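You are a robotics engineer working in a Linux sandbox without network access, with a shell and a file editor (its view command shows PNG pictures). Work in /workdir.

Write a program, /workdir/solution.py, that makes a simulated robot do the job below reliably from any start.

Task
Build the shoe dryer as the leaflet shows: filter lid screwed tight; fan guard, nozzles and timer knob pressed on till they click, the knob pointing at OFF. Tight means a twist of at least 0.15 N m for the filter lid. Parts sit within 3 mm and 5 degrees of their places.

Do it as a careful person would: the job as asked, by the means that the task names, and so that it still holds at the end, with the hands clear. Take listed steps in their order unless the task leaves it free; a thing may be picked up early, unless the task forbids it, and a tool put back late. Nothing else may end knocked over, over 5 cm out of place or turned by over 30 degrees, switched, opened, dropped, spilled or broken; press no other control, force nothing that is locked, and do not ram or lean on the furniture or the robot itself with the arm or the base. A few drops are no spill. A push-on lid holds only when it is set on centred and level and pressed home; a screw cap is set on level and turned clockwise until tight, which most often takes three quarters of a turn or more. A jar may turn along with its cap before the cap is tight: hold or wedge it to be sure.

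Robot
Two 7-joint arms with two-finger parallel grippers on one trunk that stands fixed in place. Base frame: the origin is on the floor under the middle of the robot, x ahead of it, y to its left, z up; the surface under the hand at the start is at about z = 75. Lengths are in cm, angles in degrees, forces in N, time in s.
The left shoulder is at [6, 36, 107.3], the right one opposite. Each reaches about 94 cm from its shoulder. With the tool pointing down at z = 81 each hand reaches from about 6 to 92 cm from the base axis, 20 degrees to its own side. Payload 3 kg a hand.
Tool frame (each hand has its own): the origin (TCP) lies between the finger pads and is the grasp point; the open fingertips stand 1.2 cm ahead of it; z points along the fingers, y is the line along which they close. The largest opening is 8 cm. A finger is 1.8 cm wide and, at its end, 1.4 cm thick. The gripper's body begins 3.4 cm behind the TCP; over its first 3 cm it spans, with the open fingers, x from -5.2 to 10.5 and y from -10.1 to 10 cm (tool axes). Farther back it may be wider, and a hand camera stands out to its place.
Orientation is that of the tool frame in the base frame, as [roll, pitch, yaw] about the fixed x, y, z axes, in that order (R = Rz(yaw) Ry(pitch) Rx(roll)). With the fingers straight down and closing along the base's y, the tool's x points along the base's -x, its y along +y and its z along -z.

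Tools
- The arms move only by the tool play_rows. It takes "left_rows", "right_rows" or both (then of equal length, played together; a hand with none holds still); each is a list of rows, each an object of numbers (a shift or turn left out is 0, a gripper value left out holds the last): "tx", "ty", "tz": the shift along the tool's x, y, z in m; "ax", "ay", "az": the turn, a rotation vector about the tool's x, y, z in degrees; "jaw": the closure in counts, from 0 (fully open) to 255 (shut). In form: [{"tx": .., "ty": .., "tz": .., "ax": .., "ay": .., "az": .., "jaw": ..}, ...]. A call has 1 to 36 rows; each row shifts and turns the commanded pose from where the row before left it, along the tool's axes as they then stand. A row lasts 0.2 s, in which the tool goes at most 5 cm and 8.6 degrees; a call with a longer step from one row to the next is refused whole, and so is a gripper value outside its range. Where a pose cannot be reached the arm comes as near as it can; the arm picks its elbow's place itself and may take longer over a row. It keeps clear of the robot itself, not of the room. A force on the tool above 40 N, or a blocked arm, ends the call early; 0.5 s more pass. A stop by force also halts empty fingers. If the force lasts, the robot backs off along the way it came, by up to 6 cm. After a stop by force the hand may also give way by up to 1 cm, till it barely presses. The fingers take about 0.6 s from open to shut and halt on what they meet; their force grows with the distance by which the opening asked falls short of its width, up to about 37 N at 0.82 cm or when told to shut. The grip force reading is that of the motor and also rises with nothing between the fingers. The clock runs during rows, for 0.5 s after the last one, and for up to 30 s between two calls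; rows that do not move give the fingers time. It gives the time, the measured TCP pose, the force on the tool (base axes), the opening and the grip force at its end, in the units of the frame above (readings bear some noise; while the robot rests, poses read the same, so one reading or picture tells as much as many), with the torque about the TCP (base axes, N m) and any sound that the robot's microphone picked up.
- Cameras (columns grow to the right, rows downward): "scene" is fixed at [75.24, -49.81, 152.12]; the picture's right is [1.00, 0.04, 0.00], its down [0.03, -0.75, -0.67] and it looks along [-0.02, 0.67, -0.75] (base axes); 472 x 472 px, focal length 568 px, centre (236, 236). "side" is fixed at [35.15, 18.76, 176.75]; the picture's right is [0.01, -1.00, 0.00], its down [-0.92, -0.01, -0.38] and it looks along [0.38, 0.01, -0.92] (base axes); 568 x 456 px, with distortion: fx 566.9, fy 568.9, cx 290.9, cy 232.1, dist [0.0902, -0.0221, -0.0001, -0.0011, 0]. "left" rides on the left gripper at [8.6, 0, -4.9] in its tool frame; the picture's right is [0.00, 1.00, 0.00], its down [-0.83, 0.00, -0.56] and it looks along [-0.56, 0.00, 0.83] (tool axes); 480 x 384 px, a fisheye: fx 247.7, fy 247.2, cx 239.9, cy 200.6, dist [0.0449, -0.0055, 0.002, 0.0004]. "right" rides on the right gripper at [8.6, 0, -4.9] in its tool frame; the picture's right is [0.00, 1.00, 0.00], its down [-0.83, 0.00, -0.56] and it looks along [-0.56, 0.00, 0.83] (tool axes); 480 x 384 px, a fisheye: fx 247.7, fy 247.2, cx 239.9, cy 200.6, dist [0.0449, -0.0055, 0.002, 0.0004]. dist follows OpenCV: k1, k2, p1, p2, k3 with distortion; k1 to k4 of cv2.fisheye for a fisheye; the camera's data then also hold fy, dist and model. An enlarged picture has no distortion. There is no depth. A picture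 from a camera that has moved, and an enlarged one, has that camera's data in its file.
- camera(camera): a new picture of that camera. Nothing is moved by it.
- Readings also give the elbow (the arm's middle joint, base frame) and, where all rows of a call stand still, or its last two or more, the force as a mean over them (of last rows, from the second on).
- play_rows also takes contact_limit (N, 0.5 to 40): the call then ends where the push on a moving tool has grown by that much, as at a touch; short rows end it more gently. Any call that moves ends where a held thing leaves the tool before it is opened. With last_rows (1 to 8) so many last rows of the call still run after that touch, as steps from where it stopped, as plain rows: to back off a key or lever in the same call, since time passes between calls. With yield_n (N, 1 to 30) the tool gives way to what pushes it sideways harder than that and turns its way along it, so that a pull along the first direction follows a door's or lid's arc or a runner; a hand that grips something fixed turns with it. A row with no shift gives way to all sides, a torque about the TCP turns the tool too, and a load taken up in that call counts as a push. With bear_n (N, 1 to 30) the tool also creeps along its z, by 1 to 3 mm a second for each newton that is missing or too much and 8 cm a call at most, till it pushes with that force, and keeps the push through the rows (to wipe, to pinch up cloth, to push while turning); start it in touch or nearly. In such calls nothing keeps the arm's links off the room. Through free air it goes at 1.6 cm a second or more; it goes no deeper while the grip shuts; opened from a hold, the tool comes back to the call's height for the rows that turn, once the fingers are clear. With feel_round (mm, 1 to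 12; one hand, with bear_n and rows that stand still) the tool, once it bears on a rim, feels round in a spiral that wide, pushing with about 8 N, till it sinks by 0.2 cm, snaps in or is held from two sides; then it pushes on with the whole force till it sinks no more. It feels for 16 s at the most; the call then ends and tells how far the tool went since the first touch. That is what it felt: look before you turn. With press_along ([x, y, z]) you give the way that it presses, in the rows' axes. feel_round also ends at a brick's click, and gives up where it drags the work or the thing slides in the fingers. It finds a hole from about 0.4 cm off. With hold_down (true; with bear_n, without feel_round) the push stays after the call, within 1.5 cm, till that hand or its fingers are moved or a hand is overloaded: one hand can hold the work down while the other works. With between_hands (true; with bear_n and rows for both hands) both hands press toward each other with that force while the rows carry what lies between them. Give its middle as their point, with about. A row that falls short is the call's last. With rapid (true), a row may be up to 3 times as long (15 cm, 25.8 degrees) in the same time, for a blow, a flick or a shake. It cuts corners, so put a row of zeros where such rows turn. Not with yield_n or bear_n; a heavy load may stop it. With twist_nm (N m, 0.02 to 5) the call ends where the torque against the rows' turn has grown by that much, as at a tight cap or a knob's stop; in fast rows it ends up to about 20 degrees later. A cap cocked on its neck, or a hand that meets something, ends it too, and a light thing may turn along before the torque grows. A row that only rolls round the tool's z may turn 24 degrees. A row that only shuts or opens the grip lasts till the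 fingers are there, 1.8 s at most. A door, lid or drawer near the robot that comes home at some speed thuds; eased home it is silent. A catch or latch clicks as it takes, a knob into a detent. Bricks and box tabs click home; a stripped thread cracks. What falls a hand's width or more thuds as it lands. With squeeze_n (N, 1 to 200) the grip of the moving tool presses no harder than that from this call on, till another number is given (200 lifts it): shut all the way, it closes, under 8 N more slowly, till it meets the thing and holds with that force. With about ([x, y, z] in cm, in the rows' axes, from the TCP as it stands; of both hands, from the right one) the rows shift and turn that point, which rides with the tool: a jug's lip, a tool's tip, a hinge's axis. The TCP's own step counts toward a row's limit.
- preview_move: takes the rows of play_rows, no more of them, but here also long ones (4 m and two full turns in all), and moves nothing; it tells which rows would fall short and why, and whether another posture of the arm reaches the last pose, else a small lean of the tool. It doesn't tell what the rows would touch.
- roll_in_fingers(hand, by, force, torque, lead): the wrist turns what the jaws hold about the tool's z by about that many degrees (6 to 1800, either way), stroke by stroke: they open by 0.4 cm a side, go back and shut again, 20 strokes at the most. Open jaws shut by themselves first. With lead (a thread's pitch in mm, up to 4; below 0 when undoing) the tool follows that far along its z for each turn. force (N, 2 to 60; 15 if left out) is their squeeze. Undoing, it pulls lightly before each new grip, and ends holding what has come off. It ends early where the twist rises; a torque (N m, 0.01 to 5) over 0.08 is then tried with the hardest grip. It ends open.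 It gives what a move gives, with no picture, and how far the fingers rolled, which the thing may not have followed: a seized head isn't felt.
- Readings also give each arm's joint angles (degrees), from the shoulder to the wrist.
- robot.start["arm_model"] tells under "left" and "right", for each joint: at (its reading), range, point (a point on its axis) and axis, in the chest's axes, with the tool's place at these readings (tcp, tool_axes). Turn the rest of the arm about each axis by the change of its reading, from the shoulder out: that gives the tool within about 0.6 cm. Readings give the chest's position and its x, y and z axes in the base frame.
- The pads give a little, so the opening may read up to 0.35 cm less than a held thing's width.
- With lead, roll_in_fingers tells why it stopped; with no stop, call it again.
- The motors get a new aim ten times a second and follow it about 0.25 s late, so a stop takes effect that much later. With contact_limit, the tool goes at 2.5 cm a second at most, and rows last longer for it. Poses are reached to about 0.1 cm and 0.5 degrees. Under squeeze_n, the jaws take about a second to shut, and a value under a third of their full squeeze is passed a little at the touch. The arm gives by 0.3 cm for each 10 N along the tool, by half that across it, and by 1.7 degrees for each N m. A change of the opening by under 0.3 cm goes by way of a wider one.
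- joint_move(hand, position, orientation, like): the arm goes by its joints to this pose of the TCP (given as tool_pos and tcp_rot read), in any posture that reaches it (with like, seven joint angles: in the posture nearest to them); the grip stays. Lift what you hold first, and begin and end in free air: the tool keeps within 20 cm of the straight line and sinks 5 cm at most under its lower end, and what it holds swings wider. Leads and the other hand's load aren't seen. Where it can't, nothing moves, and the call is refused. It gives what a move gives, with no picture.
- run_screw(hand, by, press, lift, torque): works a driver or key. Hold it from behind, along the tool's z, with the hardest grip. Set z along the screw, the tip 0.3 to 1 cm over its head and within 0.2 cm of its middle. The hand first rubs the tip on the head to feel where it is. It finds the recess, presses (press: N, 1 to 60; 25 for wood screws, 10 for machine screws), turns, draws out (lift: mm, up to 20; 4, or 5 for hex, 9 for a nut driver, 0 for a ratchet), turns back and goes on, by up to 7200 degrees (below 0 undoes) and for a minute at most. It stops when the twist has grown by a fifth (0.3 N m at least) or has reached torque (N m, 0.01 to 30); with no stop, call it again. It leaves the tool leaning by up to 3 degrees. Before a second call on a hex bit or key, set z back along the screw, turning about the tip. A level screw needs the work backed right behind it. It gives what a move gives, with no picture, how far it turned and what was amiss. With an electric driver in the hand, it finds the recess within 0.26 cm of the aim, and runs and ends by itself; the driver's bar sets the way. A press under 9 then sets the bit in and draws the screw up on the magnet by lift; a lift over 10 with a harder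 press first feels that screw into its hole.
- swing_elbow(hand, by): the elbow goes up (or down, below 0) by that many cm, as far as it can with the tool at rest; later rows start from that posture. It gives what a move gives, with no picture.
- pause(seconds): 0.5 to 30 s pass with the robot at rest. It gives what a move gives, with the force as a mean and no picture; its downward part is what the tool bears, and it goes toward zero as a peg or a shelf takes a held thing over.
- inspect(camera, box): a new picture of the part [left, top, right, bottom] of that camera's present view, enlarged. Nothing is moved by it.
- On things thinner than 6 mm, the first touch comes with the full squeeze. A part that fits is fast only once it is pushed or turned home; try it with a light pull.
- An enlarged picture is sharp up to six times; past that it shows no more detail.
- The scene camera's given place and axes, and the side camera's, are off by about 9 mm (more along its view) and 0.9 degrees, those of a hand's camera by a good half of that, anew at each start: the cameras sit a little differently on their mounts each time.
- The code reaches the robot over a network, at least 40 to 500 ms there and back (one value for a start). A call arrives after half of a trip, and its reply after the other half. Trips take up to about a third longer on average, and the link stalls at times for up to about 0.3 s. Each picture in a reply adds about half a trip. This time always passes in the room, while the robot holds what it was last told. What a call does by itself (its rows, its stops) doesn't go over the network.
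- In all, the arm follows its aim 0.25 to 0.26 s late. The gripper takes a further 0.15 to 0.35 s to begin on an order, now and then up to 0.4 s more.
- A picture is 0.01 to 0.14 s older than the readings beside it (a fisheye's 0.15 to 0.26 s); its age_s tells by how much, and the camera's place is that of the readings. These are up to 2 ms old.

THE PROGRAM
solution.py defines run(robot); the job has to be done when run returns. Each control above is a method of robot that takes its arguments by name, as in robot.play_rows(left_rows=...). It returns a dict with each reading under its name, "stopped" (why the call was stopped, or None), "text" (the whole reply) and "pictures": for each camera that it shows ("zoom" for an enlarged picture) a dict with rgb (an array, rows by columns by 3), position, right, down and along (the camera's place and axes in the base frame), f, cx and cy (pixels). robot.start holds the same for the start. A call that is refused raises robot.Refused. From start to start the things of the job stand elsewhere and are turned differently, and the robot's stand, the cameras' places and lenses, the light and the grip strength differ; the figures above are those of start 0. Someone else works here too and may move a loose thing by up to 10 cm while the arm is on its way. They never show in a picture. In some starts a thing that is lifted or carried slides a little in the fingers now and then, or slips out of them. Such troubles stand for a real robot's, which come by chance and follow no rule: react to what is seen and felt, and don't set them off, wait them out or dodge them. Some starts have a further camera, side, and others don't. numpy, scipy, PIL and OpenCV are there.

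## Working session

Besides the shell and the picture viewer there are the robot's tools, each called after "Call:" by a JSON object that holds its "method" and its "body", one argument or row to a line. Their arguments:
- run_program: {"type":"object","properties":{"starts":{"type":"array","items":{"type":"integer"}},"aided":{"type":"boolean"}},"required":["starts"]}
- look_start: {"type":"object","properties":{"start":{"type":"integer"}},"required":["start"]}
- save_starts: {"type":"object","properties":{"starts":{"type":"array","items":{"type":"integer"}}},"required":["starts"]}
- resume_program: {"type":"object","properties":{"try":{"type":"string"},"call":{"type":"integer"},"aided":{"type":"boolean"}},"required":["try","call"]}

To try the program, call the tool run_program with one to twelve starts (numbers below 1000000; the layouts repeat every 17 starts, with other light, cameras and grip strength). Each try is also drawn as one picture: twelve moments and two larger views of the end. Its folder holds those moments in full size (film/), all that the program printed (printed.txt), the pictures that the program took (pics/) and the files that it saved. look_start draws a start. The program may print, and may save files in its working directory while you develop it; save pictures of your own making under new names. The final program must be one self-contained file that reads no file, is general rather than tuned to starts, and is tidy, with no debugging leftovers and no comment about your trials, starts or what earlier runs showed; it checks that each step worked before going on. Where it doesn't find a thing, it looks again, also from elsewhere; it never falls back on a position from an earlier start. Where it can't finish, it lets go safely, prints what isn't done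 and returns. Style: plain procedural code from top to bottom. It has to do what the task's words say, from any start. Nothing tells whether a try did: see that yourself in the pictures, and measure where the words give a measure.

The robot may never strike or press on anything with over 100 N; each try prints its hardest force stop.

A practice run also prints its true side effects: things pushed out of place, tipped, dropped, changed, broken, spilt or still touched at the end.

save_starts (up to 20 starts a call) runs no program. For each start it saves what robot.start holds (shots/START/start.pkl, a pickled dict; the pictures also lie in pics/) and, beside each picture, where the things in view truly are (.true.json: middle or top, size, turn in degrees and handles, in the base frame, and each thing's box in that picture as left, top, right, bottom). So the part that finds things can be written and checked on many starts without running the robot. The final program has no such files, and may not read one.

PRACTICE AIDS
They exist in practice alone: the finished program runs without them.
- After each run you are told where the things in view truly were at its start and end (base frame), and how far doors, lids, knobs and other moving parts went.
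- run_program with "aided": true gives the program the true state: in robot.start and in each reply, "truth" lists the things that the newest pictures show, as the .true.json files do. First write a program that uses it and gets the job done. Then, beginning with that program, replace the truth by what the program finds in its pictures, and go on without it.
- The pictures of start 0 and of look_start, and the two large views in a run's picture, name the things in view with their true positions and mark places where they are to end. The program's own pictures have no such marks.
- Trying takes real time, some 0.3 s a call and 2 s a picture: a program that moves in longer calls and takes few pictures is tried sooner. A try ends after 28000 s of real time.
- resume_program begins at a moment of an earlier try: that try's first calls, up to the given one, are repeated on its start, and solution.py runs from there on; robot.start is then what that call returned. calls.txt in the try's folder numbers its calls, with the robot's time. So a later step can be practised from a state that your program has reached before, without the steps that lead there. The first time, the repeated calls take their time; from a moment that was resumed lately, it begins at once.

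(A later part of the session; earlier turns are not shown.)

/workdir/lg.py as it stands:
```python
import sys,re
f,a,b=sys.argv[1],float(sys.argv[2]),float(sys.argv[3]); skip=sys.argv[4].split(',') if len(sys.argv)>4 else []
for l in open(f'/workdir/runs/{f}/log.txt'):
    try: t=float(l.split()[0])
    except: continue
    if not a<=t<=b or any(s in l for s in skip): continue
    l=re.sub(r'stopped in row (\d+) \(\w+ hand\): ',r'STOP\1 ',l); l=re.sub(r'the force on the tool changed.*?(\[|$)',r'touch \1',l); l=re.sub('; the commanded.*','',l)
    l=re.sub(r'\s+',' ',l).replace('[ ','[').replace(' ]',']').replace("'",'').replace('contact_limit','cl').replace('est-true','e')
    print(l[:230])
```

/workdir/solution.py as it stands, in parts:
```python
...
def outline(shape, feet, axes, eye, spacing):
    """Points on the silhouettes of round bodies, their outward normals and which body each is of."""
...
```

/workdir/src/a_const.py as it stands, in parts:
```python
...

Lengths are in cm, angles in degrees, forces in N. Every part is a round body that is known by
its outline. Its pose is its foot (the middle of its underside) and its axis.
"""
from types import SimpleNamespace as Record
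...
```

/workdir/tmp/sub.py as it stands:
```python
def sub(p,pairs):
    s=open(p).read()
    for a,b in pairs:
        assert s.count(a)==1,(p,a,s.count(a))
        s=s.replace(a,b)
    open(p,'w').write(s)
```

Call:
{"method": "run_program", "body": {
  "starts": [112,113,114,115,116,117,118,119,120,121,122,123]
}}

```text
start 112: the program ran to its end; ended at 915 s after 560 calls; force stops 0; side effects: none; picture: runs/020_start112/film.png
truly, at the start (base frame, cm): dryer base middle [64.8, 24.7, 80.0], turned -90.0 degrees; air tube middle [81.0, 53.9, 83.0], turned -97.0 degrees; drip collar middle [74.1, 59.5, 76.3], turned -97.0 degrees; air tube middle [86.6, -2.5, 83.0], turned -90.0 degrees; drip collar middle [79.1, 2.1, 76.3], turned -90.0 degrees; air tube middle [81.8, 60.1, 83.0], turned -97.0 degrees; drip collar middle [73.0, 50.3, 76.3], turned -97.0 degrees; air tube middle [86.7, -8.7, 83.0], turned -90.0 degrees; drip collar middle [79.2, -7.1, 76.3], turned -90.0 degrees; fan wheel middle [58.2, 52.3, 76.2], turned -97.0 degrees; air filter middle [64.2, 2.0, 77.0], turned -90.0 degrees; nozzle middle [66.2, 60.5, 78.2], turned -97.0 degrees; nozzle middle [71.1, 2.0, 78.2], turned -90.0 degrees; nozzle middle [65.0, 51.4, 78.2], turned -97.0 degrees; nozzle middle [71.2, -7.2, 78.2], turned -90.0 degrees; fan guard middle [59.4, 61.4, 76.9], turned -97.0 degrees
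truly, at the end (base frame, cm): dryer base middle [64.8, 24.7, 80.0], turned -90.0 degrees; air tube middle [70.6, 12.5, 88.1], turned -157.0 degrees; drip collar middle [70.7, 12.5, 83.9], turned -110.0 degrees; air tube middle [58.9, 36.8, 88.1], turned 77.0 degrees; drip collar middle [58.9, 36.9, 83.9], turned 13.0 degrees; air tube middle [70.5, 36.9, 88.1], turned -151.0 degrees; drip collar middle [70.5, 36.9, 83.9], turned 113.0 degrees; air tube middle [59.0, 12.4, 88.1], turned -36.0 degrees; drip collar middle [59.1, 12.4, 83.9], turned 114.0 degrees; fan wheel middle [69.9, 24.7, 82.0], turned -163.0 degrees; air filter middle [59.7, 28.7, 82.4], turned -81.0 degrees; nozzle middle [70.5, 36.9, 96.9], turned -169.0 degrees; nozzle middle [70.6, 12.5, 96.9], turned -77.0 degrees; nozzle middle [58.9, 36.8, 96.9], turned -134.0 degrees; nozzle middle [59.0, 12.4, 96.9], turned -72.0 degrees; fan guard middle [70.0, 24.7, 82.0], turned 106.0 degrees
The shoe dryer is built.

start 113: the program ran to its end; ended at 1131 s after 677 calls; force stops 0; side effects: none; picture: runs/020_start113/film.png
truly, at the start (base frame, cm): dryer base middle [78.8, 22.6, 80.0], turned -92.0 degrees; air tube middle [86.9, 51.7, 83.0], turned -93.0 degrees; drip collar middle [79.6, 56.7, 76.3], turned -93.0 degrees; air tube middle [83.2, -9.5, 83.0], turned -90.0 degrees; drip collar middle [75.7, -4.9, 76.3], turned -90.0 degrees; air tube middle [87.1, 57.9, 83.0], turned -93.0 degrees; drip collar middle [79.2, 47.5, 76.3], turned -93.0 degrees; air tube middle [83.2, -15.7, 83.0], turned -90.0 degrees; drip collar middle [75.7, -14.1, 76.3], turned -90.0 degrees; fan wheel middle [64.3, 48.1, 76.2], turned -93.0 degrees; air filter middle [60.8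, -4.8, 77.0], turned -90.0 degrees; nozzle middle [71.6, 57.0, 78.2], turned -93.0 degrees; nozzle middle [67.7, -4.9, 78.2], turned -90.0 degrees; nozzle middle [71.2, 47.8, 78.2], turned -93.0 degrees; nozzle middle [67.7, -14.1, 78.2], turned -90.0 degrees; fan guard middle [64.7, 57.3, 76.9], turned -93.0 degrees
truly, at the end (base frame, cm): dryer base middle [78.7, 22.6, 80.0], turned -92.0 degrees; air tube middle [84.2, 10.3, 88.1], turned -135.0 degrees; drip collar middle [84.9, 34.6, 83.9], turned -109.0 degrees; air tube middle [73.3, 35.0, 88.1], turned -174.0 degrees; drip collar middle [84.2, 10.3, 83.9], turned -116.0 degrees; air tube middle [84.9, 34.7, 88.1], turned -176.0 degrees; drip collar middle [73.3, 35.0, 83.9], turned 105.0 degrees; air tube middle [72.6, 10.6, 88.1], turned -85.0 degrees; drip collar middle [72.6, 10.6, 83.9], turned 144.0 degrees; fan wheel middle [83.9, 22.4, 82.0], turned -98.0 degrees; air filter middle [73.9, 26.8, 82.4], turned -78.0 degrees; nozzle middle [73.3, 35.0, 96.9], turned -177.0 degrees; nozzle middle [84.9, 34.6, 96.9], turned -43.0 degrees; nozzle middle [72.6, 10.6, 96.9], turned -164.0 degrees; nozzle middle [84.1, 10.3, 96.9], turned -48.0 degrees; fan guard middle [83.9, 22.5, 82.0], turned -165.0 degrees
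Trying again, as the base seems to have moved.
The shoe dryer is built.

start 114: the program ran to its end; ended at 1234 s after 713 calls; force stops 0; side effects: none; picture: runs/020_start114/film.png
truly, at the start (base frame, cm): dryer base middle [77.1, 21.7, 80.0], turned -97.0 degrees; air tube middle [88.1, 51.0, 83.0], turned -95.0 degrees; drip collar middle [81.0, 56.3, 76.3], turned -95.0 degrees; air tube middle [82.3, -11.3, 83.0], turned -92.0 degrees; drip collar middle [75.0, -6.4, 76.3], turned -92.0 degrees; air tube middle [88.6, 57.2, 83.0], turned -95.0 degrees; drip collar middle [80.2, 47.1, 76.3], turned -95.0 degrees; air tube middle [82.0, -17.5, 83.0], turned -92.0 degrees; drip collar middle [74.6, -15.6, 76.3], turned -92.0 degrees; fan wheel middle [65.4, 48.4, 76.2], turned -95.0 degrees; air filter middle [60.1, -5.7, 77.0], turned -92.0 degrees; nozzle middle [73.0, 56.9, 78.2], turned -95.0 degrees; nozzle middle [67.0, -6.0, 78.2], turned -92.0 degrees; nozzle middle [72.2, 47.8, 78.2], turned -95.0 degrees; nozzle middle [66.6, -15.2, 78.2], turned -92.0 degrees; fan guard middle [66.1, 57.5, 76.9], turned -95.0 degrees
truly, at the end (base frame, cm): dryer base middle [77.0, 21.7, 80.0], turned -97.0 degrees; air tube middle [84.2, 33.2, 88.1], turned -105.0 degrees; drip collar middle [72.7, 34.6, 83.9], turned 25.0 degrees; air tube middle [81.3, 8.9, 88.1], turned -164.0 degrees; drip collar middle [81.4, 9.0, 83.9], turned -137.0 degrees; air tube middle [72.7, 34.5, 88.1], turned -21.0 degrees; drip collar middle [69.8, 10.3, 83.9], turned 168.0 degrees; air tube middle [69.8, 10.3, 88.1], turned -68.0 degrees; drip collar middle [84.2, 33.2, 83.9], turned -63.0 degrees; fan wheel middle [82.2, 21.0, 82.0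], turned -125.0 degrees; air filter middle [72.6, 26.3, 82.4], turned -65.0 degrees; nozzle middle [72.7, 34.5, 96.9], turned -179.0 degrees; nozzle middle [84.2, 33.2, 96.9], turned -92.0 degrees; nozzle middle [69.7, 10.3, 96.9], turned -160.0 degrees; nozzle middle [81.3, 8.9, 96.9], turned -69.0 degrees; fan guard middle [82.2, 21.1, 82.0], turned 137.0 degrees
Trying again, as the filter was missed by the fingers.
Trying again, as the knob slipped out.
The shoe dryer is built.

start 115: the program ran to its end; ended at 949 s after 565 calls; force stops 0; side effects: none; picture: runs/020_start115/film.png
truly, at the start (base frame, cm): dryer base middle [69.9, 23.1, 80.0], turned -93.0 degrees; air tube middle [80.3, 52.4, 83.0], turned -92.0 degrees; drip collar middle [73.0, 57.3, 76.3], turned -92.0 degrees; air tube middle [80.4, -5.4, 83.0], turned -85.0 degrees; drip collar middle [72.5, -1.5, 76.3], turned -85.0 degrees; air tube middle [80.5, 58.6, 83.0], turned -92.0 degrees; drip collar middle [72.6, 48.1, 76.3], turned -92.0 degrees; air tube middle [81.0, -11.6, 83.0], turned -85.0 degrees; drip collar middle [73.4, -10.7, 76.3], turned -85.0 degrees; fan wheel middle [57.7, 48.8, 76.2], turned -92.0 degrees; air filter middle [57.7, -2.9, 77.0], turned -85.0 degrees; nozzle middle [65.0, 57.7, 78.2], turned -92.0 degrees; nozzle middle [64.5, -2.3, 78.2], turned -85.0 degrees; nozzle middle [64.6, 48.5, 78.2], turned -92.0 degrees; nozzle middle [65.4, -11.4, 78.2], turned -85.0 degrees; fan guard middle [58.1, 57.9, 76.9], turned -92.0 degrees
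truly, at the end (base frame, cm): dryer base middle [69.9, 23.1, 80.0], turned -93.0 degrees; air tube middle [75.1, 10.7, 88.1], turned -158.0 degrees; drip collar middle [64.7, 35.6, 83.9], turned 16.0 degrees; air tube middle [76.3, 35.0, 88.1], turned -90.0 degrees; drip collar middle [75.2, 10.7, 83.9], turned 112.0 degrees; air tube middle [64.7, 35.6, 88.1], turned -177.0 degrees; drip collar middle [63.5, 11.3, 83.9], turned 87.0 degrees; air tube middle [63.6, 11.2, 88.1], turned -61.0 degrees; drip collar middle [76.4, 35.0, 83.9], turned -175.0 degrees; fan wheel middle [75.1, 22.8, 82.0], turned -116.0 degrees; air filter middle [65.1, 27.4, 82.4], turned -121.0 degrees; nozzle middle [64.7, 35.6, 96.9], turned -3.0 degrees; nozzle middle [75.1, 10.7, 96.9], turned -72.0 degrees; nozzle middle [76.3, 35.0, 96.9], turned -140.0 degrees; nozzle middle [63.5, 11.2, 96.9], turned -73.0 degrees; fan guard middle [75.1, 22.9, 82.0], turned -159.0 degrees
The shoe dryer is built.

start 116: the program ran to its end; ended at 929 s after 557 calls; force stops 0; side effects: none; picture: runs/020_start116/film.png
truly, at the start (base frame, cm): dryer base middle [76.3, 21.5, 80.0], turned -101.0 degrees; air tube middle [83.3, 50.1, 83.0], turned -91.0 degrees; drip collar middle [75.9, 54.8, 76.3], turned -91.0 degrees; air tube middle [83.8, -10.3, 83.0], turned -93.0 degrees; drip collar middle [76.5, -5.3, 76.3], turned -93.0 degrees; air tube middle [83.5, 56.3, 83.0], turned -91.0 degrees; drip collar middle [75.7, 45.6, 76.3], turned -91.0 degrees; air tube middle [83.5, -16.5, 83.0], turned -93.0 degrees; drip collar middle [76.1, -14.5, 76.3], turned -93.0 degrees; fan wheel middle [60.8, 45.9, 76.2], turned -91.0 degrees; air filter middle [61.6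, -4.7, 77.0], turned -93.0 degrees; nozzle middle [67.9, 55.0, 78.2], turned -91.0 degrees; nozzle middle [68.5, -5.0, 78.2], turned -93.0 degrees; nozzle middle [67.7, 45.8, 78.2], turned -91.0 degrees; nozzle middle [68.1, -14.2, 78.2], turned -93.0 degrees; fan guard middle [61.0, 55.1, 76.9], turned -91.0 degrees
truly, at the end (base frame, cm): dryer base middle [76.3, 21.5, 80.0], turned -101.0 degrees; air tube middle [79.6, 8.4, 88.1], turned -156.0 degrees; drip collar middle [79.6, 8.4, 83.9], turned -120.0 degrees; air tube middle [72.9, 34.6, 88.1], turned -171.0 degrees; drip collar middle [84.3, 32.4, 83.9], turned -96.0 degrees; air tube middle [84.3, 32.4, 88.1], turned -163.0 degrees; drip collar middle [72.9, 34.5, 83.9], turned 179.0 degrees; air tube middle [68.2, 10.6, 88.1], turned -98.0 degrees; drip collar middle [68.3, 10.7, 83.9], turned 153.0 degrees; fan wheel middle [81.4, 20.5, 82.0], turned -133.0 degrees; air filter middle [72.1, 26.4, 82.4], turned -74.0 degrees; nozzle middle [68.2, 10.6, 96.9], turned 179.0 degrees; nozzle middle [79.6, 8.4, 96.9], turned -63.0 degrees; nozzle middle [72.9, 34.5, 96.9], turned -102.0 degrees; nozzle middle [84.2, 32.4, 96.9], turned -68.0 degrees; fan guard middle [81.4, 20.5, 82.0], turned -170.0 degrees
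The shoe dryer is built.

start 117: the program ran to its end; ended at 1266 s after 660 calls; force stops 0; side effects: none; picture: runs/020_start117/film.png
truly, at the start (base frame, cm): dryer base middle [74.3, 22.1, 80.0], turned -79.0 degrees; air tube middle [85.5, 53.2, 83.0], turned -87.0 degrees; drip collar middle [77.8, 57.4, 76.3], turned -87.0 degrees; air tube middle [81.9, -7.1, 83.0], turned -86.0 degrees; drip collar middle [74.2, -3.0, 76.3], turned -86.0 degrees; air tube middle [85.2, 59.4, 83.0], turned -87.0 degrees; drip collar middle [78.2, 48.2, 76.3], turned -87.0 degrees; air tube middle [82.4, -13.3, 83.0], turned -86.0 degrees; drip collar middle [74.8, -12.1, 76.3], turned -86.0 degrees; fan wheel middle [63.3, 47.6, 76.2], turned -87.0 degrees; air filter middle [59.3, -3.9, 77.0], turned -86.0 degrees; nozzle middle [69.8, 57.1, 78.2], turned -87.0 degrees; nozzle middle [66.2, -3.5, 78.2], turned -86.0 degrees; nozzle middle [70.2, 47.9, 78.2], turned -87.0 degrees; nozzle middle [66.8, -12.7, 78.2], turned -86.0 degrees; fan guard middle [62.9, 56.8, 76.9], turned -87.0 degrees
truly, at the end (base frame, cm): dryer base middle [74.3, 22.1, 80.0], turned -79.0 degrees; air tube middle [82.3, 11.2, 88.1], turned -148.0 degrees; drip collar middle [66.2, 32.9, 83.9], turned 11.0 degrees; air tube middle [77.6, 35.2, 88.1], turned -68.0 degrees; drip collar middle [71.0, 9.0, 83.9], turned -152.0 degrees; air tube middle [66.2, 32.9, 88.1], turned 122.0 degrees; drip collar middle [77.6, 35.1, 83.9], turned -50.0 degrees; air tube middle [70.9, 9.0, 88.1], turned -81.0 degrees; drip collar middle [82.3, 11.2, 83.9], turned -93.0 degrees; fan wheel middle [79.4, 23.1, 82.0], turned -153.0 degrees; air filter middle [68.5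, 25.0, 82.4], turned -93.0 degrees; nozzle middle [70.9, 9.0, 96.9], turned 167.0 degrees; nozzle middle [66.2, 32.9, 96.9], turned -57.0 degrees; nozzle middle [77.5, 35.2, 96.9], turned -154.0 degrees; nozzle middle [82.3, 11.3, 96.9], turned -50.0 degrees; fan guard middle [79.4, 23.1, 82.0], turned -178.0 degrees
Trying again, as the collar slipped out.
Trying again, as the nozzle slipped out.
The shoe dryer is built.

start 118: the program ran to its end; ended at 893 s after 535 calls; force stops 0; side effects: none; picture: runs/020_start118/film.png
truly, at the start (base frame, cm): dryer base middle [70.0, 22.4, 80.0], turned -96.0 degrees; air tube middle [84.5, 51.7, 83.0], turned -94.0 degrees; drip collar middle [77.3, 56.8, 76.3], turned -94.0 degrees; air tube middle [79.1, -10.3, 83.0], turned -95.0 degrees; drip collar middle [72.0, -5.1, 76.3], turned -95.0 degrees; air tube middle [84.9, 57.9, 83.0], turned -94.0 degrees; drip collar middle [76.7, 47.6, 76.3], turned -94.0 degrees; air tube middle [78.5, -16.5, 83.0], turned -95.0 degrees; drip collar middle [71.2, -14.2, 76.3], turned -95.0 degrees; fan wheel middle [61.8, 48.6, 76.2], turned -94.0 degrees; air filter middle [57.2, -3.7, 77.0], turned -95.0 degrees; nozzle middle [69.3, 57.3, 78.2], turned -94.0 degrees; nozzle middle [64.0, -4.3, 78.2], turned -95.0 degrees; nozzle middle [68.7, 48.2, 78.2], turned -94.0 degrees; nozzle middle [63.2, -13.5, 78.2], turned -95.0 degrees; fan guard middle [62.5, 57.8, 76.9], turned -94.0 degrees
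truly, at the end (base frame, cm): dryer base middle [70.0, 22.4, 80.0], turned -96.0 degrees; air tube middle [74.5, 9.7, 88.1], turned -154.0 degrees; drip collar middle [65.5, 35.1, 83.9], turned 20.0 degrees; air tube middle [65.5, 35.2, 88.1], turned -155.0 degrees; drip collar middle [74.5, 9.7, 83.9], turned -23.0 degrees; air tube middle [77.0, 33.9, 88.1], turned -165.0 degrees; drip collar middle [63.0, 10.9, 83.9], turned 89.0 degrees; air tube middle [63.0, 10.9, 88.1], turned -99.0 degrees; drip collar middle [77.0, 33.9, 83.9], turned 61.0 degrees; fan wheel middle [75.2, 21.9, 82.0], turned 142.0 degrees; air filter middle [65.5, 26.9, 82.4], turned -78.0 degrees; nozzle middle [62.9, 10.9, 96.9], turned 158.0 degrees; nozzle middle [74.5, 9.7, 96.9], turned -83.0 degrees; nozzle middle [65.5, 35.1, 96.9], turned -154.0 degrees; nozzle middle [77.0, 33.9, 96.9], turned -53.0 degrees; fan guard middle [75.2, 21.9, 82.0], turned -142.0 degrees
Trying again, as the wheel was missed by the fingers.
The shoe dryer is built.

start 119: the program ran to its end; ended at 1054 s after 626 calls; force stops 0; side effects: none; picture: runs/020_start119/film.png
truly, at the start (base frame, cm): dryer base middle [76.6, 19.2, 80.0], turned -89.0 degrees; air tube middle [77.5, 49.5, 83.0], turned -90.0 degrees; drip collar middle [70.0, 54.2, 76.3], turned -90.0 degrees; air tube middle [86.7, -8.1, 83.0], turned -83.0 degrees; drip collar middle [78.7, -4.4, 76.3], turned -83.0 degrees; air tube middle [77.5, 55.7, 83.0], turned -90.0 degrees; drip collar middle [70.0, 45.0, 76.3], turned -90.0 degrees; air tube middle [87.5, -14.2, 83.0], turned -83.0 degrees; drip collar middle [79.8, -13.6, 76.3], turned -83.0 degrees; fan wheel middle [55.1, 45.0,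 76.2], turned -90.0 degrees; air filter middle [63.9, -6.3, 77.0], turned -83.0 degrees; nozzle middle [62.0, 54.2, 78.2], turned -90.0 degrees; nozzle middle [70.7, -5.4, 78.2], turned -83.0 degrees; nozzle middle [62.0, 45.0, 78.2], turned -90.0 degrees; nozzle middle [71.9, -14.6, 78.2], turned -83.0 degrees; fan guard middle [55.1, 54.2, 76.9], turned -90.0 degrees
truly, at the end (base frame, cm): dryer base middle [76.6, 19.2, 80.0], turned -89.0 degrees; air tube middle [82.6, 7.0, 88.1], turned -139.0 degrees; drip collar middle [82.6, 7.0, 83.9], turned 106.0 degrees; air tube middle [70.9, 6.9, 88.1], turned 127.0 degrees; drip collar middle [70.7, 31.3, 83.9], turned 131.0 degrees; air tube middle [70.7, 31.3, 88.1], turned -168.0 degrees; drip collar middle [82.3, 31.5, 83.9], turned -54.0 degrees; air tube middle [82.3, 31.4, 88.1], turned 91.0 degrees; drip collar middle [70.9, 6.9, 83.9], turned -66.0 degrees; fan wheel middle [81.8, 19.2, 82.0], turned 60.0 degrees; air filter middle [71.6, 23.0, 82.4], turned -119.0 degrees; nozzle middle [70.9, 6.9, 96.9], turned 179.0 degrees; nozzle middle [82.3, 31.4, 96.9], turned -35.0 degrees; nozzle middle [82.6, 7.0, 96.9], turned 96.0 degrees; nozzle middle [70.6, 31.3, 96.9], turned -71.0 degrees; fan guard middle [81.8, 19.2, 82.0], turned 168.0 degrees
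The shoe dryer is built.

start 120: the program ran to its end; ended at 1137 s after 687 calls; force stops 0; side effects: none; picture: runs/020_start120/film.png
truly, at the start (base frame, cm): dryer base middle [74.8, 20.0, 80.0], turned -93.0 degrees; air tube middle [82.4, 49.6, 83.0], turned -95.0 degrees; drip collar middle [75.3, 54.7, 76.3], turned -95.0 degrees; air tube middle [85.8, -9.5, 83.0], turned -94.0 degrees; drip collar middle [78.6, -4.3, 76.3], turned -94.0 degrees; air tube middle [82.9, 55.7, 83.0], turned -95.0 degrees; drip collar middle [74.6, 45.6, 76.3], turned -95.0 degrees; air tube middle [85.3, -15.7, 83.0], turned -94.0 degrees; drip collar middle [78.0, -13.5, 76.3], turned -94.0 degrees; fan wheel middle [59.7, 46.7, 76.2], turned -95.0 degrees; air filter middle [63.8, -3.3, 77.0], turned -94.0 degrees; nozzle middle [67.3, 55.4, 78.2], turned -95.0 degrees; nozzle middle [70.7, -3.8, 78.2], turned -94.0 degrees; nozzle middle [66.6, 46.2, 78.2], turned -95.0 degrees; nozzle middle [70.0, -12.9, 78.2], turned -94.0 degrees; fan guard middle [60.5, 55.9, 76.9], turned -95.0 degrees
truly, at the end (base frame, cm): dryer base middle [74.8, 20.0, 80.0], turned -93.0 degrees; air tube middle [80.1, 7.5, 88.1], turned -143.0 degrees; drip collar middle [81.2, 31.9, 83.9], turned -173.0 degrees; air tube middle [81.2, 31.9, 88.1], turned -165.0 degrees; drip collar middle [69.6, 32.5, 83.9], turned 117.0 degrees; air tube middle [68.5, 8.1, 88.1], turned -179.0 degrees; drip collar middle [68.5, 8.1, 83.9], turned 172.0 degrees; air tube middle [69.6, 32.4, 88.1], turned -87.0 degrees; drip collar middle [80.1, 7.5, 83.9], turned -167.0 degrees; fan wheel middle [80.0, 19.8, 82.0], turned 47.0 degrees; air filter middle [70.0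, 24.2, 82.4], turned 43.0 degrees; nozzle middle [69.5, 32.4, 96.9], turned -161.0 degrees; nozzle middle [81.1, 31.9, 96.9], turned -71.0 degrees; nozzle middle [68.5, 8.1, 96.9], turned -172.0 degrees; nozzle middle [80.0, 7.6, 96.9], turned -77.0 degrees; fan guard middle [80.0, 19.7, 82.0], turned -142.0 degrees
Trying again, as the wheel slipped out.
The shoe dryer is built.

start 121: the program ran to its end; ended at 1238 s after 627 calls; force stops 0; side effects: none; picture: runs/020_start121/film.png
truly, at the start (base frame, cm): dryer base middle [72.2, 27.0, 80.0], turned -97.0 degrees; air tube middle [81.9, 57.2, 83.0], turned -85.0 degrees; drip collar middle [74.0, 61.2, 76.3], turned -85.0 degrees; air tube middle [84.7, -2.3, 83.0], turned -86.0 degrees; drip collar middle [76.8, 1.7, 76.3], turned -86.0 degrees; air tube middle [81.3, 63.4, 83.0], turned -85.0 degrees; drip collar middle [74.8, 52.0, 76.3], turned -85.0 degrees; air tube middle [85.1, -8.5, 83.0], turned -86.0 degrees; drip collar middle [77.5, -7.5, 76.3], turned -86.0 degrees; fan wheel middle [59.9, 50.8, 76.2], turned -85.0 degrees; air filter middle [62.0, 0.6, 77.0], turned -86.0 degrees; nozzle middle [66.0, 60.5, 78.2], turned -85.0 degrees; nozzle middle [68.9, 1.1, 78.2], turned -86.0 degrees; nozzle middle [66.8, 51.3, 78.2], turned -85.0 degrees; nozzle middle [69.5, -8.1, 78.2], turned -86.0 degrees; fan guard middle [59.1, 59.9, 76.9], turned -85.0 degrees
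truly, at the end (base frame, cm): dryer base middle [72.2, 27.0, 80.0], turned -97.0 degrees; air tube middle [76.4, 14.2, 88.1], turned -153.0 degrees; drip collar middle [64.9, 15.7, 83.9], turned 5.0 degrees; air tube middle [67.9, 39.9, 88.1], turned -163.0 degrees; drip collar middle [76.4, 14.2, 83.9], turned 124.0 degrees; air tube middle [79.4, 38.5, 88.1], turned -157.0 degrees; drip collar middle [67.9, 39.9, 83.9], turned -175.0 degrees; air tube middle [64.9, 15.6, 88.1], turned -56.0 degrees; drip collar middle [79.4, 38.4, 83.9], turned -44.0 degrees; fan wheel middle [77.4, 26.4, 82.0], turned -109.0 degrees; air filter middle [67.7, 31.6, 82.4], turned -73.0 degrees; nozzle middle [67.9, 39.8, 96.9], turned -152.0 degrees; nozzle middle [76.4, 14.2, 96.9], turned -73.0 degrees; nozzle middle [64.9, 15.6, 96.9], turned -163.0 degrees; nozzle middle [79.4, 38.5, 96.9], turned -63.0 degrees; fan guard middle [77.3, 26.4, 82.0], turned -74.0 degrees
Trying again, as the lid was missed by the fingers.
Trying again, as the knob cannot be set down as it is held.
The shoe dryer is built.

start 122: the program ran to its end; ended at 938 s after 576 calls; force stops 0; side effects: none; picture: runs/020_start122/film.png
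truly, at the start (base frame, cm): dryer base middle [70.0, 21.7, 80.0], turned -88.0 degrees; air tube middle [82.4, 52.1, 83.0], turned -92.0 degrees; drip collar middle [75.1, 57.0, 76.3], turned -92.0 degrees; air tube middle [79.3, -6.8, 83.0], turned -83.0 degrees; drip collar middle [71.3, -3.2, 76.3], turned -83.0 degrees; air tube middle [82.6, 58.3, 83.0], turned -92.0 degrees; drip collar middle [74.7, 47.8, 76.3], turned -92.0 degrees; air tube middle [80.0, -13.0, 83.0], turned -83.0 degrees; drip collar middle [72.4, -12.3, 76.3], turned -83.0 degrees; fan wheel middle [59.8, 48.3, 76.2], turned -92.0 degrees; air filter middle [56.5, -4.9, 77.0], turned -83.0 degrees; nozzle middle [67.1, 57.3, 78.2], turned -92.0 degrees; nozzle middle [63.3, -4.1, 78.2], turned -83.0 degrees; nozzle middle [66.7, 48.1, 78.2], turned -92.0 degrees; nozzle middle [64.4, -13.2, 78.2], turned -83.0 degrees; fan guard middle [60.2, 57.5, 76.9], turned -92.0 degrees
truly, at the end (base frame, cm): dryer base middle [69.9, 21.7, 80.0], turned -88.0 degrees; air tube middle [75.2, 34.2, 88.1], turned -139.0 degrees; drip collar middle [63.6, 33.7, 83.9], turned -161.0 degrees; air tube middle [76.2, 9.8, 88.1], turned -71.0 degrees; drip collar middle [75.2, 34.2, 83.9], turned 0.0 degrees; air tube middle [63.6, 33.7, 88.1], turned 172.0 degrees; drip collar middle [64.7, 9.3, 83.9], turned 154.0 degrees; air tube middle [64.6, 9.3, 88.1], turned -77.0 degrees; drip collar middle [76.3, 9.8, 83.9], turned -155.0 degrees; fan wheel middle [75.2, 22.0, 82.0], turned -164.0 degrees; air filter middle [64.8, 25.4, 82.4], turned -113.0 degrees; nozzle middle [64.6, 9.3, 96.9], turned 160.0 degrees; nozzle middle [76.2, 9.8, 96.9], turned -71.0 degrees; nozzle middle [63.6, 33.7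, 96.9], turned -141.0 degrees; nozzle middle [75.2, 34.2, 96.9], turned -47.0 degrees; fan guard middle [75.1, 21.9, 82.0], turned 118.0 degrees
The shoe dryer is built.

start 123: the program ran to its end; ended at 1157 s after 600 calls; force stops 0; side effects: none; picture: runs/020_start123/film.png
truly, at the start (base frame, cm): dryer base middle [74.4, 25.7, 80.0], turned -90.0 degrees; air tube middle [83.6, 57.8, 83.0], turned -90.0 degrees; drip collar middle [76.1, 62.3, 76.3], turned -90.0 degrees; air tube middle [82.5, -2.2, 83.0], turned -89.0 degrees; drip collar middle [75.0, 2.3, 76.3], turned -89.0 degrees; air tube middle [83.6, 64.0, 83.0], turned -90.0 degrees; drip collar middle [76.1, 53.1, 76.3], turned -90.0 degrees; air tube middle [82.6, -8.4, 83.0], turned -89.0 degrees; drip collar middle [75.1, -6.9, 76.3], turned -89.0 degrees; fan wheel middle [61.2, 53.1, 76.2], turned -90.0 degrees; air filter middle [60.1, 2.2, 77.0], turned -89.0 degrees; nozzle middle [68.1, 62.3, 78.2], turned -90.0 degrees; nozzle middle [67.0, 2.2, 78.2], turned -89.0 degrees; nozzle middle [68.1, 53.1, 78.2], turned -90.0 degrees; nozzle middle [67.1, -7.0, 78.2], turned -89.0 degrees; fan guard middle [61.2, 62.3, 76.9], turned -90.0 degrees
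truly, at the end (base frame, cm): dryer base middle [74.4, 25.7, 80.0], turned -90.0 degrees; air tube middle [80.3, 13.6, 88.1], turned -149.0 degrees; drip collar middle [68.6, 37.9, 83.9], turned -156.0 degrees; air tube middle [80.2, 38.0, 88.1], turned -36.0 degrees; drip collar middle [68.7, 13.5, 83.9], turned 0.0 degrees; air tube middle [68.6, 37.9, 88.1], turned 120.0 degrees; drip collar middle [80.3, 13.6, 83.9], turned 96.0 degrees; air tube middle [68.7, 13.5, 88.1], turned -71.0 degrees; drip collar middle [80.2, 38.0, 83.9], turned 38.0 degrees; fan wheel middle [79.6, 25.8, 82.0], turned -156.0 degrees; air filter middle [69.4, 29.8, 82.4], turned -114.0 degrees; nozzle middle [68.6, 13.5, 96.9], turned 162.0 degrees; nozzle middle [80.1, 38.0, 96.9], turned -57.0 degrees; nozzle middle [68.5, 37.9, 96.9], turned -143.0 degrees; nozzle middle [80.3, 13.6, 96.9], turned -72.0 degrees; fan guard middle [79.6, 25.8, 82.0], turned 166.0 degrees
Trying again, as the guard slipped out.
The shoe dryer is built.
```

```bash
cd /workdir; for s in $(seq 112 123); do f=runs/020_start$s/log.txt; echo "$s | $(grep -E ' arrow' $f | tail -1 | cut -c13-) | $(grep -E ' roll . 0' $f | sed -e 's/.*open [0-9.]*//' -e "s/'head pan[^]]*\]',//" | tr '\n' ' ') | clicks $(grep -c 'let go.*clicked True' $f) | pops $(grep -c pop $f)"; done; python3 lg.py 020_start121 400 520 'travelled,swin,steered,  play,search' | cut -c1-170 | head -30; grep -B12 -A3 "base seems" runs/020_start113/log.txt | grep -v -E "play|swin" | cut -c1-170
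```

```text
112 |   arrow 0.9 match 0.97 |  the twist at the wrist rose to the torque asked for ['fingers rolled: 1062.0', 'strokes: 8']  | clicks 6 | pops 0
113 |   arrow -1.2 match 0.97 |   ['fingers rolled: 920.0', 'strokes: 6']  the twist at the wrist rose to the torque asked for ['fingers rolled: 135.0', 'strokes: 3']  | clicks 6 | pops 0
114 |   arrow -0.1 match 0.97 |  the twist at the wrist rose to the torque asked for ['fingers rolled: 1058.0', 'strokes: 8']  | clicks 6 | pops 0
115 |   arrow 0.8 match 0.96 |  the twist at the wrist rose to the torque asked for ['fingers rolled: 1062.0', 'strokes: 8']  | clicks 6 | pops 0
116 |   arrow -0.9 match 0.96 |  the twist at the wrist rose to the torque asked for ['fingers rolled: 1052.0', 'strokes: 8']  | clicks 6 | pops 0
117 |   arrow 0.8 match 0.97 |  the twist at the wrist rose to the torque asked for ['fingers rolled: 1061.0', 'strokes: 8']  | clicks 6 | pops 0
118 |   arrow 2.0 match 0.97 |  the twist at the wrist rose to the torque asked for ['fingers rolled: 1062.0', 'strokes: 8']  | clicks 6 | pops 0
119 |   arrow 0.3 match 0.97 |  the twist at the wrist rose to the torque asked for ['fingers rolled: 1051.0', 'strokes: 8']  | clicks 6 | pops 0
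120 |   arrow 0.7 match 0.97 |  the twist at the wrist rose to the torque asked for ['fingers rolled: 1052.0', 'strokes: 8']  | clicks 6 | pops 0
121 |   arrow -0.1 match 0.97 |  the twist at the wrist rose to the torque asked for ['fingers rolled: 1061.0', 'strokes: 8']  | clicks 6 | pops 0
122 |   arrow 1.5 match 0.96 |  the twist at the wrist rose to the torque asked for ['fingers rolled: 1052.0', 'strokes: 8']  | clicks 6 | pops 0
123 |   arrow 0.8 match 0.97 |  the twist at the wrist rose to the torque asked for ['fingers rolled: 1052.0', 'strokes: 8']  | clicks 6 | pops 0
 477.4 #199 let go [67.84 31.58 84.] clicked False 
 482.1 #203 fit lid [67.64 31.57 83.92] moved [-0.08 -0.01 -0.] turned 0.0 share 0.81 
 482.1 #203 PLAN knob left at [84.36 4.23 76.43] spin 150 tilt -24 roll 0 open 4.3 cost 4.4 to (-5.0, -4.5) [66.69 23.14 80.65] 0 
 495.8 #210 locate knob [84.22 4.26 75.5] moved [-0.13 0.03 -0.] share 0.92 
 495.8 #211 arrow 31.9 match 0.98 
 769.9 #439   let go [72.57 10.7  92.7 ] clicked False
 773.9 #443   fit collar [72.47 10.54 83.02] moved [-0.15 -0.09 -0.03] turned 0.0 share 0.36 
 773.9 #443 PLAN collar left at [79.31 47.62 76.33]  spin 138 tilt -30 roll 0 open 6.9 cost 2.5 to (-5.8, 12.2) [73.37 35.03 92.6 ] 0 
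 784.3 #448   travelled right [ 44. -36. 108.] err [-0.04  0.24 -0.22] 0.4 [ -8. -30.   7. 148.   4.  63.  -4.]
 792.9 #452   travelled left [79.2  47.72 84.19] err [ 0.43 -0.02 -0.33] 0.4 [-27.  47.  18.  92.  26.  28. 101.]
 794.0 #454   locate collar [79.11 47.5  75.5 ] moved [-0.2  -0.12  0.  ] share 0.89 
 798.9 #456   steered  calls 2 err [0.03 0.06 0.02]
 814.1 #463   travelled left [ 73.46  34.87 100.84] err [ 0.17  0.04 -0.05] 0.3 [ -8.  42.  26.  69. -38.  96. -42.]
 815.2 #465   hold collar changed [-0.07  0.    0.12] turned 0.0 share 0.86 
 815.2 #465 MISHAP the base seems to have moved
 827.6 #470   travelled left [54.15 29.89 80.88] err [-0.03  0.23 -0.05] 0.4 [ -6.  30.  18. 118. -23.  64.  -8.]
 828.7 #472   hold collar changed [ 0.05 -0.   -0.09] turned 0.0 share 0.88 
```

View /workdir/runs/020_start114/film.png

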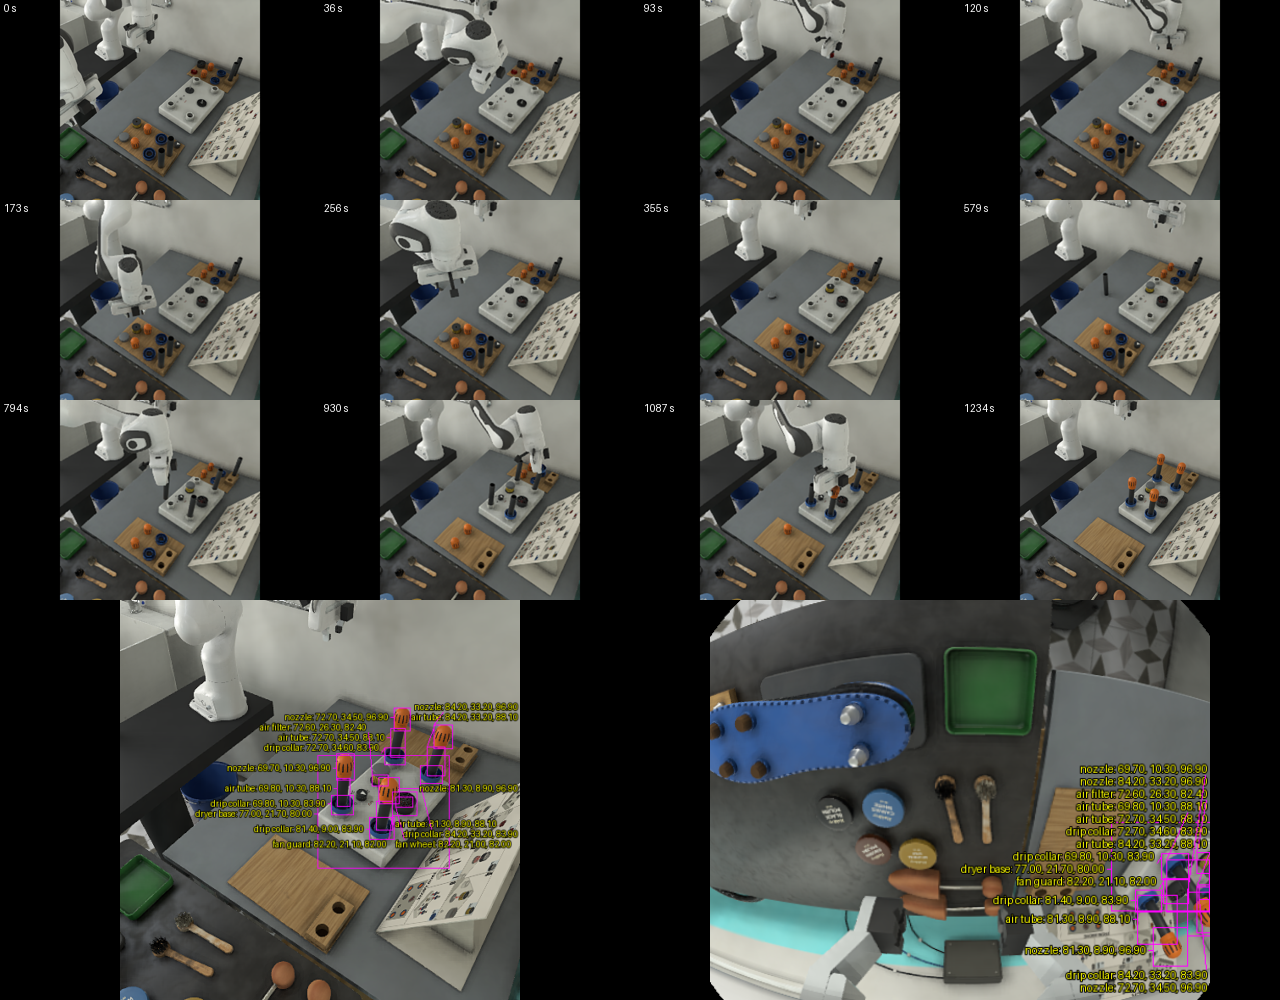

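```bash
cd /workdir; python3 - <<'E'
import sys; sys.path.insert(0,'tmp')
from sub import sub
sub('src/a_const.py',[('''Lengths are in cm, angles in degrees, forces in N. Every part is a round body that is known by
its outline. Its pose is its foot (the middle of its underside) and its axis.
''','''The base and the parts are found in pictures. Each part is then looked at again, gripped, measured
in the fingers, led onto its mate, pressed or screwed home, and checked. A part that is missed or
lost is searched for, stood up if need be, and fitted anew.

Lengths are in cm, angles in degrees, forces in N. Every part is a round body that is known by
its outline. Its pose is its foot (the middle of its underside) and its axis.
''')])
E
python3 build.py final; cp -r src tmp/src_v7; python3 -c "import ast;ast.parse(open('solution.py').read())"; wc -l solution.py; grep -n -E "open\(|pickle|truth|import |print\(" solution.py; grep -n -E "#" solution.py; sed -n '/^def check_hold/,/^def let_go/p;/^def run/,$p' solution.py
```

```text
1589 solution.py
10:from types import SimpleNamespace as Record
12:import cv2
13:import numpy as np
14:from scipy.spatial.transform import Rotation
1547:            print(f"Trying again, as {mishap}.")
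1560:            print(f"Trying again, as {mishap}.")
1583:        print(f"Giving up, as {mishap}.")
1587:        print(f"The hands may not be clear, as {mishap}.")
1589:    print("Not fitted: " + ", ".join(undone) + "." if undone else "The shoe dryer is built.")
16:# ---------------------------------------------------------------- the things
22:CLEAR_AHEAD, CLEAR_LEFT = 88.0, 63.0  # the arms keep within these till the leaflet and the wall are seen
24:# Places on the base's deck: towards its back (where OFF is), towards its left.
28:# Outlines as (radius, height) from the bottom up.
43:# Circles on a part's top as (radius, +1 where the inside is the brighter, else -1).
47:# How each part goes on, in the leaflet's order: where, the height of its foot over the deck when
48:# seated, how far above that it first meets its mate, the push that seats it, whether it clicks,
49:# where the pads may hold it, and the least share of its outline that shows once it is in place.
65:S = Record()  # what the program knows during a run
72:# ---------------------------------------------------------------- geometry
134:# ---------------------------------------------------------------- pictures
248:# ---------------------------------------------------------------- outlines
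412:# ---------------------------------------------------------------- the base and its surroundings
503:# ---------------------------------------------------------------- room for the arm
508:DETOUR = 3.0  # the cost of setting a part down on the way, as against that of awkward poses
662:# ---------------------------------------------------------------- planning a transfer
826:# ---------------------------------------------------------------- moving
992:# ---------------------------------------------------------------- finding things
1290:# ---------------------------------------------------------------- the job
def check_hold(pic):
    """Measures how far the part has slid down, and perhaps shifted or turned, between the fingers.
    Gives the share of its outline that was seen."""
    kind, (position, axes) = S.held.part.kind, pic.tool
    foot, axis = held_pose(pic.hand)
    pivot = dot(position + axes @ PAD - foot, axis)
    slides = np.arange(0, min(height_of(kind), slack(S.held) + 1.2), 0.55)
    across, closing, sway, best = unit(np.cross(axes[:, 1], UP)), axes[:, 1], height_of(kind) / 30, None
    for shift, lean, tips in ((0.001, 0.001, [0]), (0.2, 0.001, [0]), (0.2, 3, [-25, -16, -7, 0, 7, 16, 25])):
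        ways = np.array([across * shift, closing * 0.001, UP * 0.3]), np.array([closing * lean, across * sway])
        found = best_fit(fit([pic], kind, foot + pivot * (axis - tipped) - slide * UP, tipped, *ways, pivot, 0.4)
                         for slide in slides for tipped in turn(np.outer(tips, closing)) @ axis)
        telling = lean < 1 or kind == "tube" or angle_between(found.axis, axis) > 8
        if best is None or telling and found.support > best.support + 0.25 * abs(best.support) + 25:
            best = found
    if best.share > 0.45:
        S.held.foot, S.held.axis = (best.foot - position) @ axes, best.axis @ axes
        if kind == "knob" and best.axis[2] > 0.9:
            arrow, match = read_arrow(pic, best.foot, best.axis)
            S.held.arrow = arrow @ axes if match > 0.93 else S.held.arrow
    return best.share


def carry(hand, goal):
    """Brings the held part over a goal and looks at it. Gives the tool's pose at the goal."""
    kind, pose = S.held.part.kind, place_option(hand, S.held, goal)
    if np.isfinite(pose.cost):
        aside = unit(pose.axes[:, 0] * [1, 1, 0]) * (2.5 if kind == "tube" and goal.place else 0)
        travel(hand, pose.position + max(goal.rise, slack(S.held) + 1) * UP + aside, pose.axes)
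        pic, axis = look(hand), S.held.axis
        check_grip(hand)
        if (check_hold(pic) < 0.45 or angle_between(axis, S.held.axis) > 8) and goal.place:
            raise Mishap(f"the {kind} lies askew in the fingers")
        if goal.place and not S.base_checked and not base_in_place(pic):
            S.base_checked, S.base_known = True, False
            raise Mishap("the base seems to have moved")
        better = place_option(hand, S.held, goal, pose.axes)
        pose = better if goal.place or np.isfinite(better.cost) else pose
    if not np.isfinite(pose.cost):
        raise Mishap(f"the {kind} cannot be set down as it is held")
    return pose


def let_go(hand):
def run(robot):
    S.robot, S.reply, S.random = robot, robot.start, np.random.default_rng(0)
    S.held, S.working, S.engaged, S.clicked, S.base_known = None, "right", False, False, True
    chest = np.array(robot.start["chest position"])
    S.shoulder = {hand: chest + robot.start["arm_model"][hand]["point"][0] for hand in SIDES}
    S.mount = {hand: np.zeros(6) for hand in SIDES}
    S.white = {hand: np.float32(170) for hand in SIDES}
    S.base, S.leaflet, S.wall, S.parts = None, np.array([CLEAR_AHEAD, 22.0, 0.0]), CLEAR_LEFT, []
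    S.fixtures = [block((70, 20), TRAY + height_of("tube"), 0, (99, 99))]
    try:
        persist(get_bearings)
        for kind in JOINS:
            while free_places(kind):
                install(kind)
    except Mishap as mishap:
        print(f"Giving up, as {mishap}.")
    try:
        persist(stand_clear)
    except Mishap as mishap:
        print(f"The hands may not be clear, as {mishap}.")
    undone = [f"{len(free_places(kind))} {kind}" for kind in JOINS if free_places(kind)]
    print("Not fitted: " + ", ".join(undone) + "." if undone else "The shoe dryer is built.")
```

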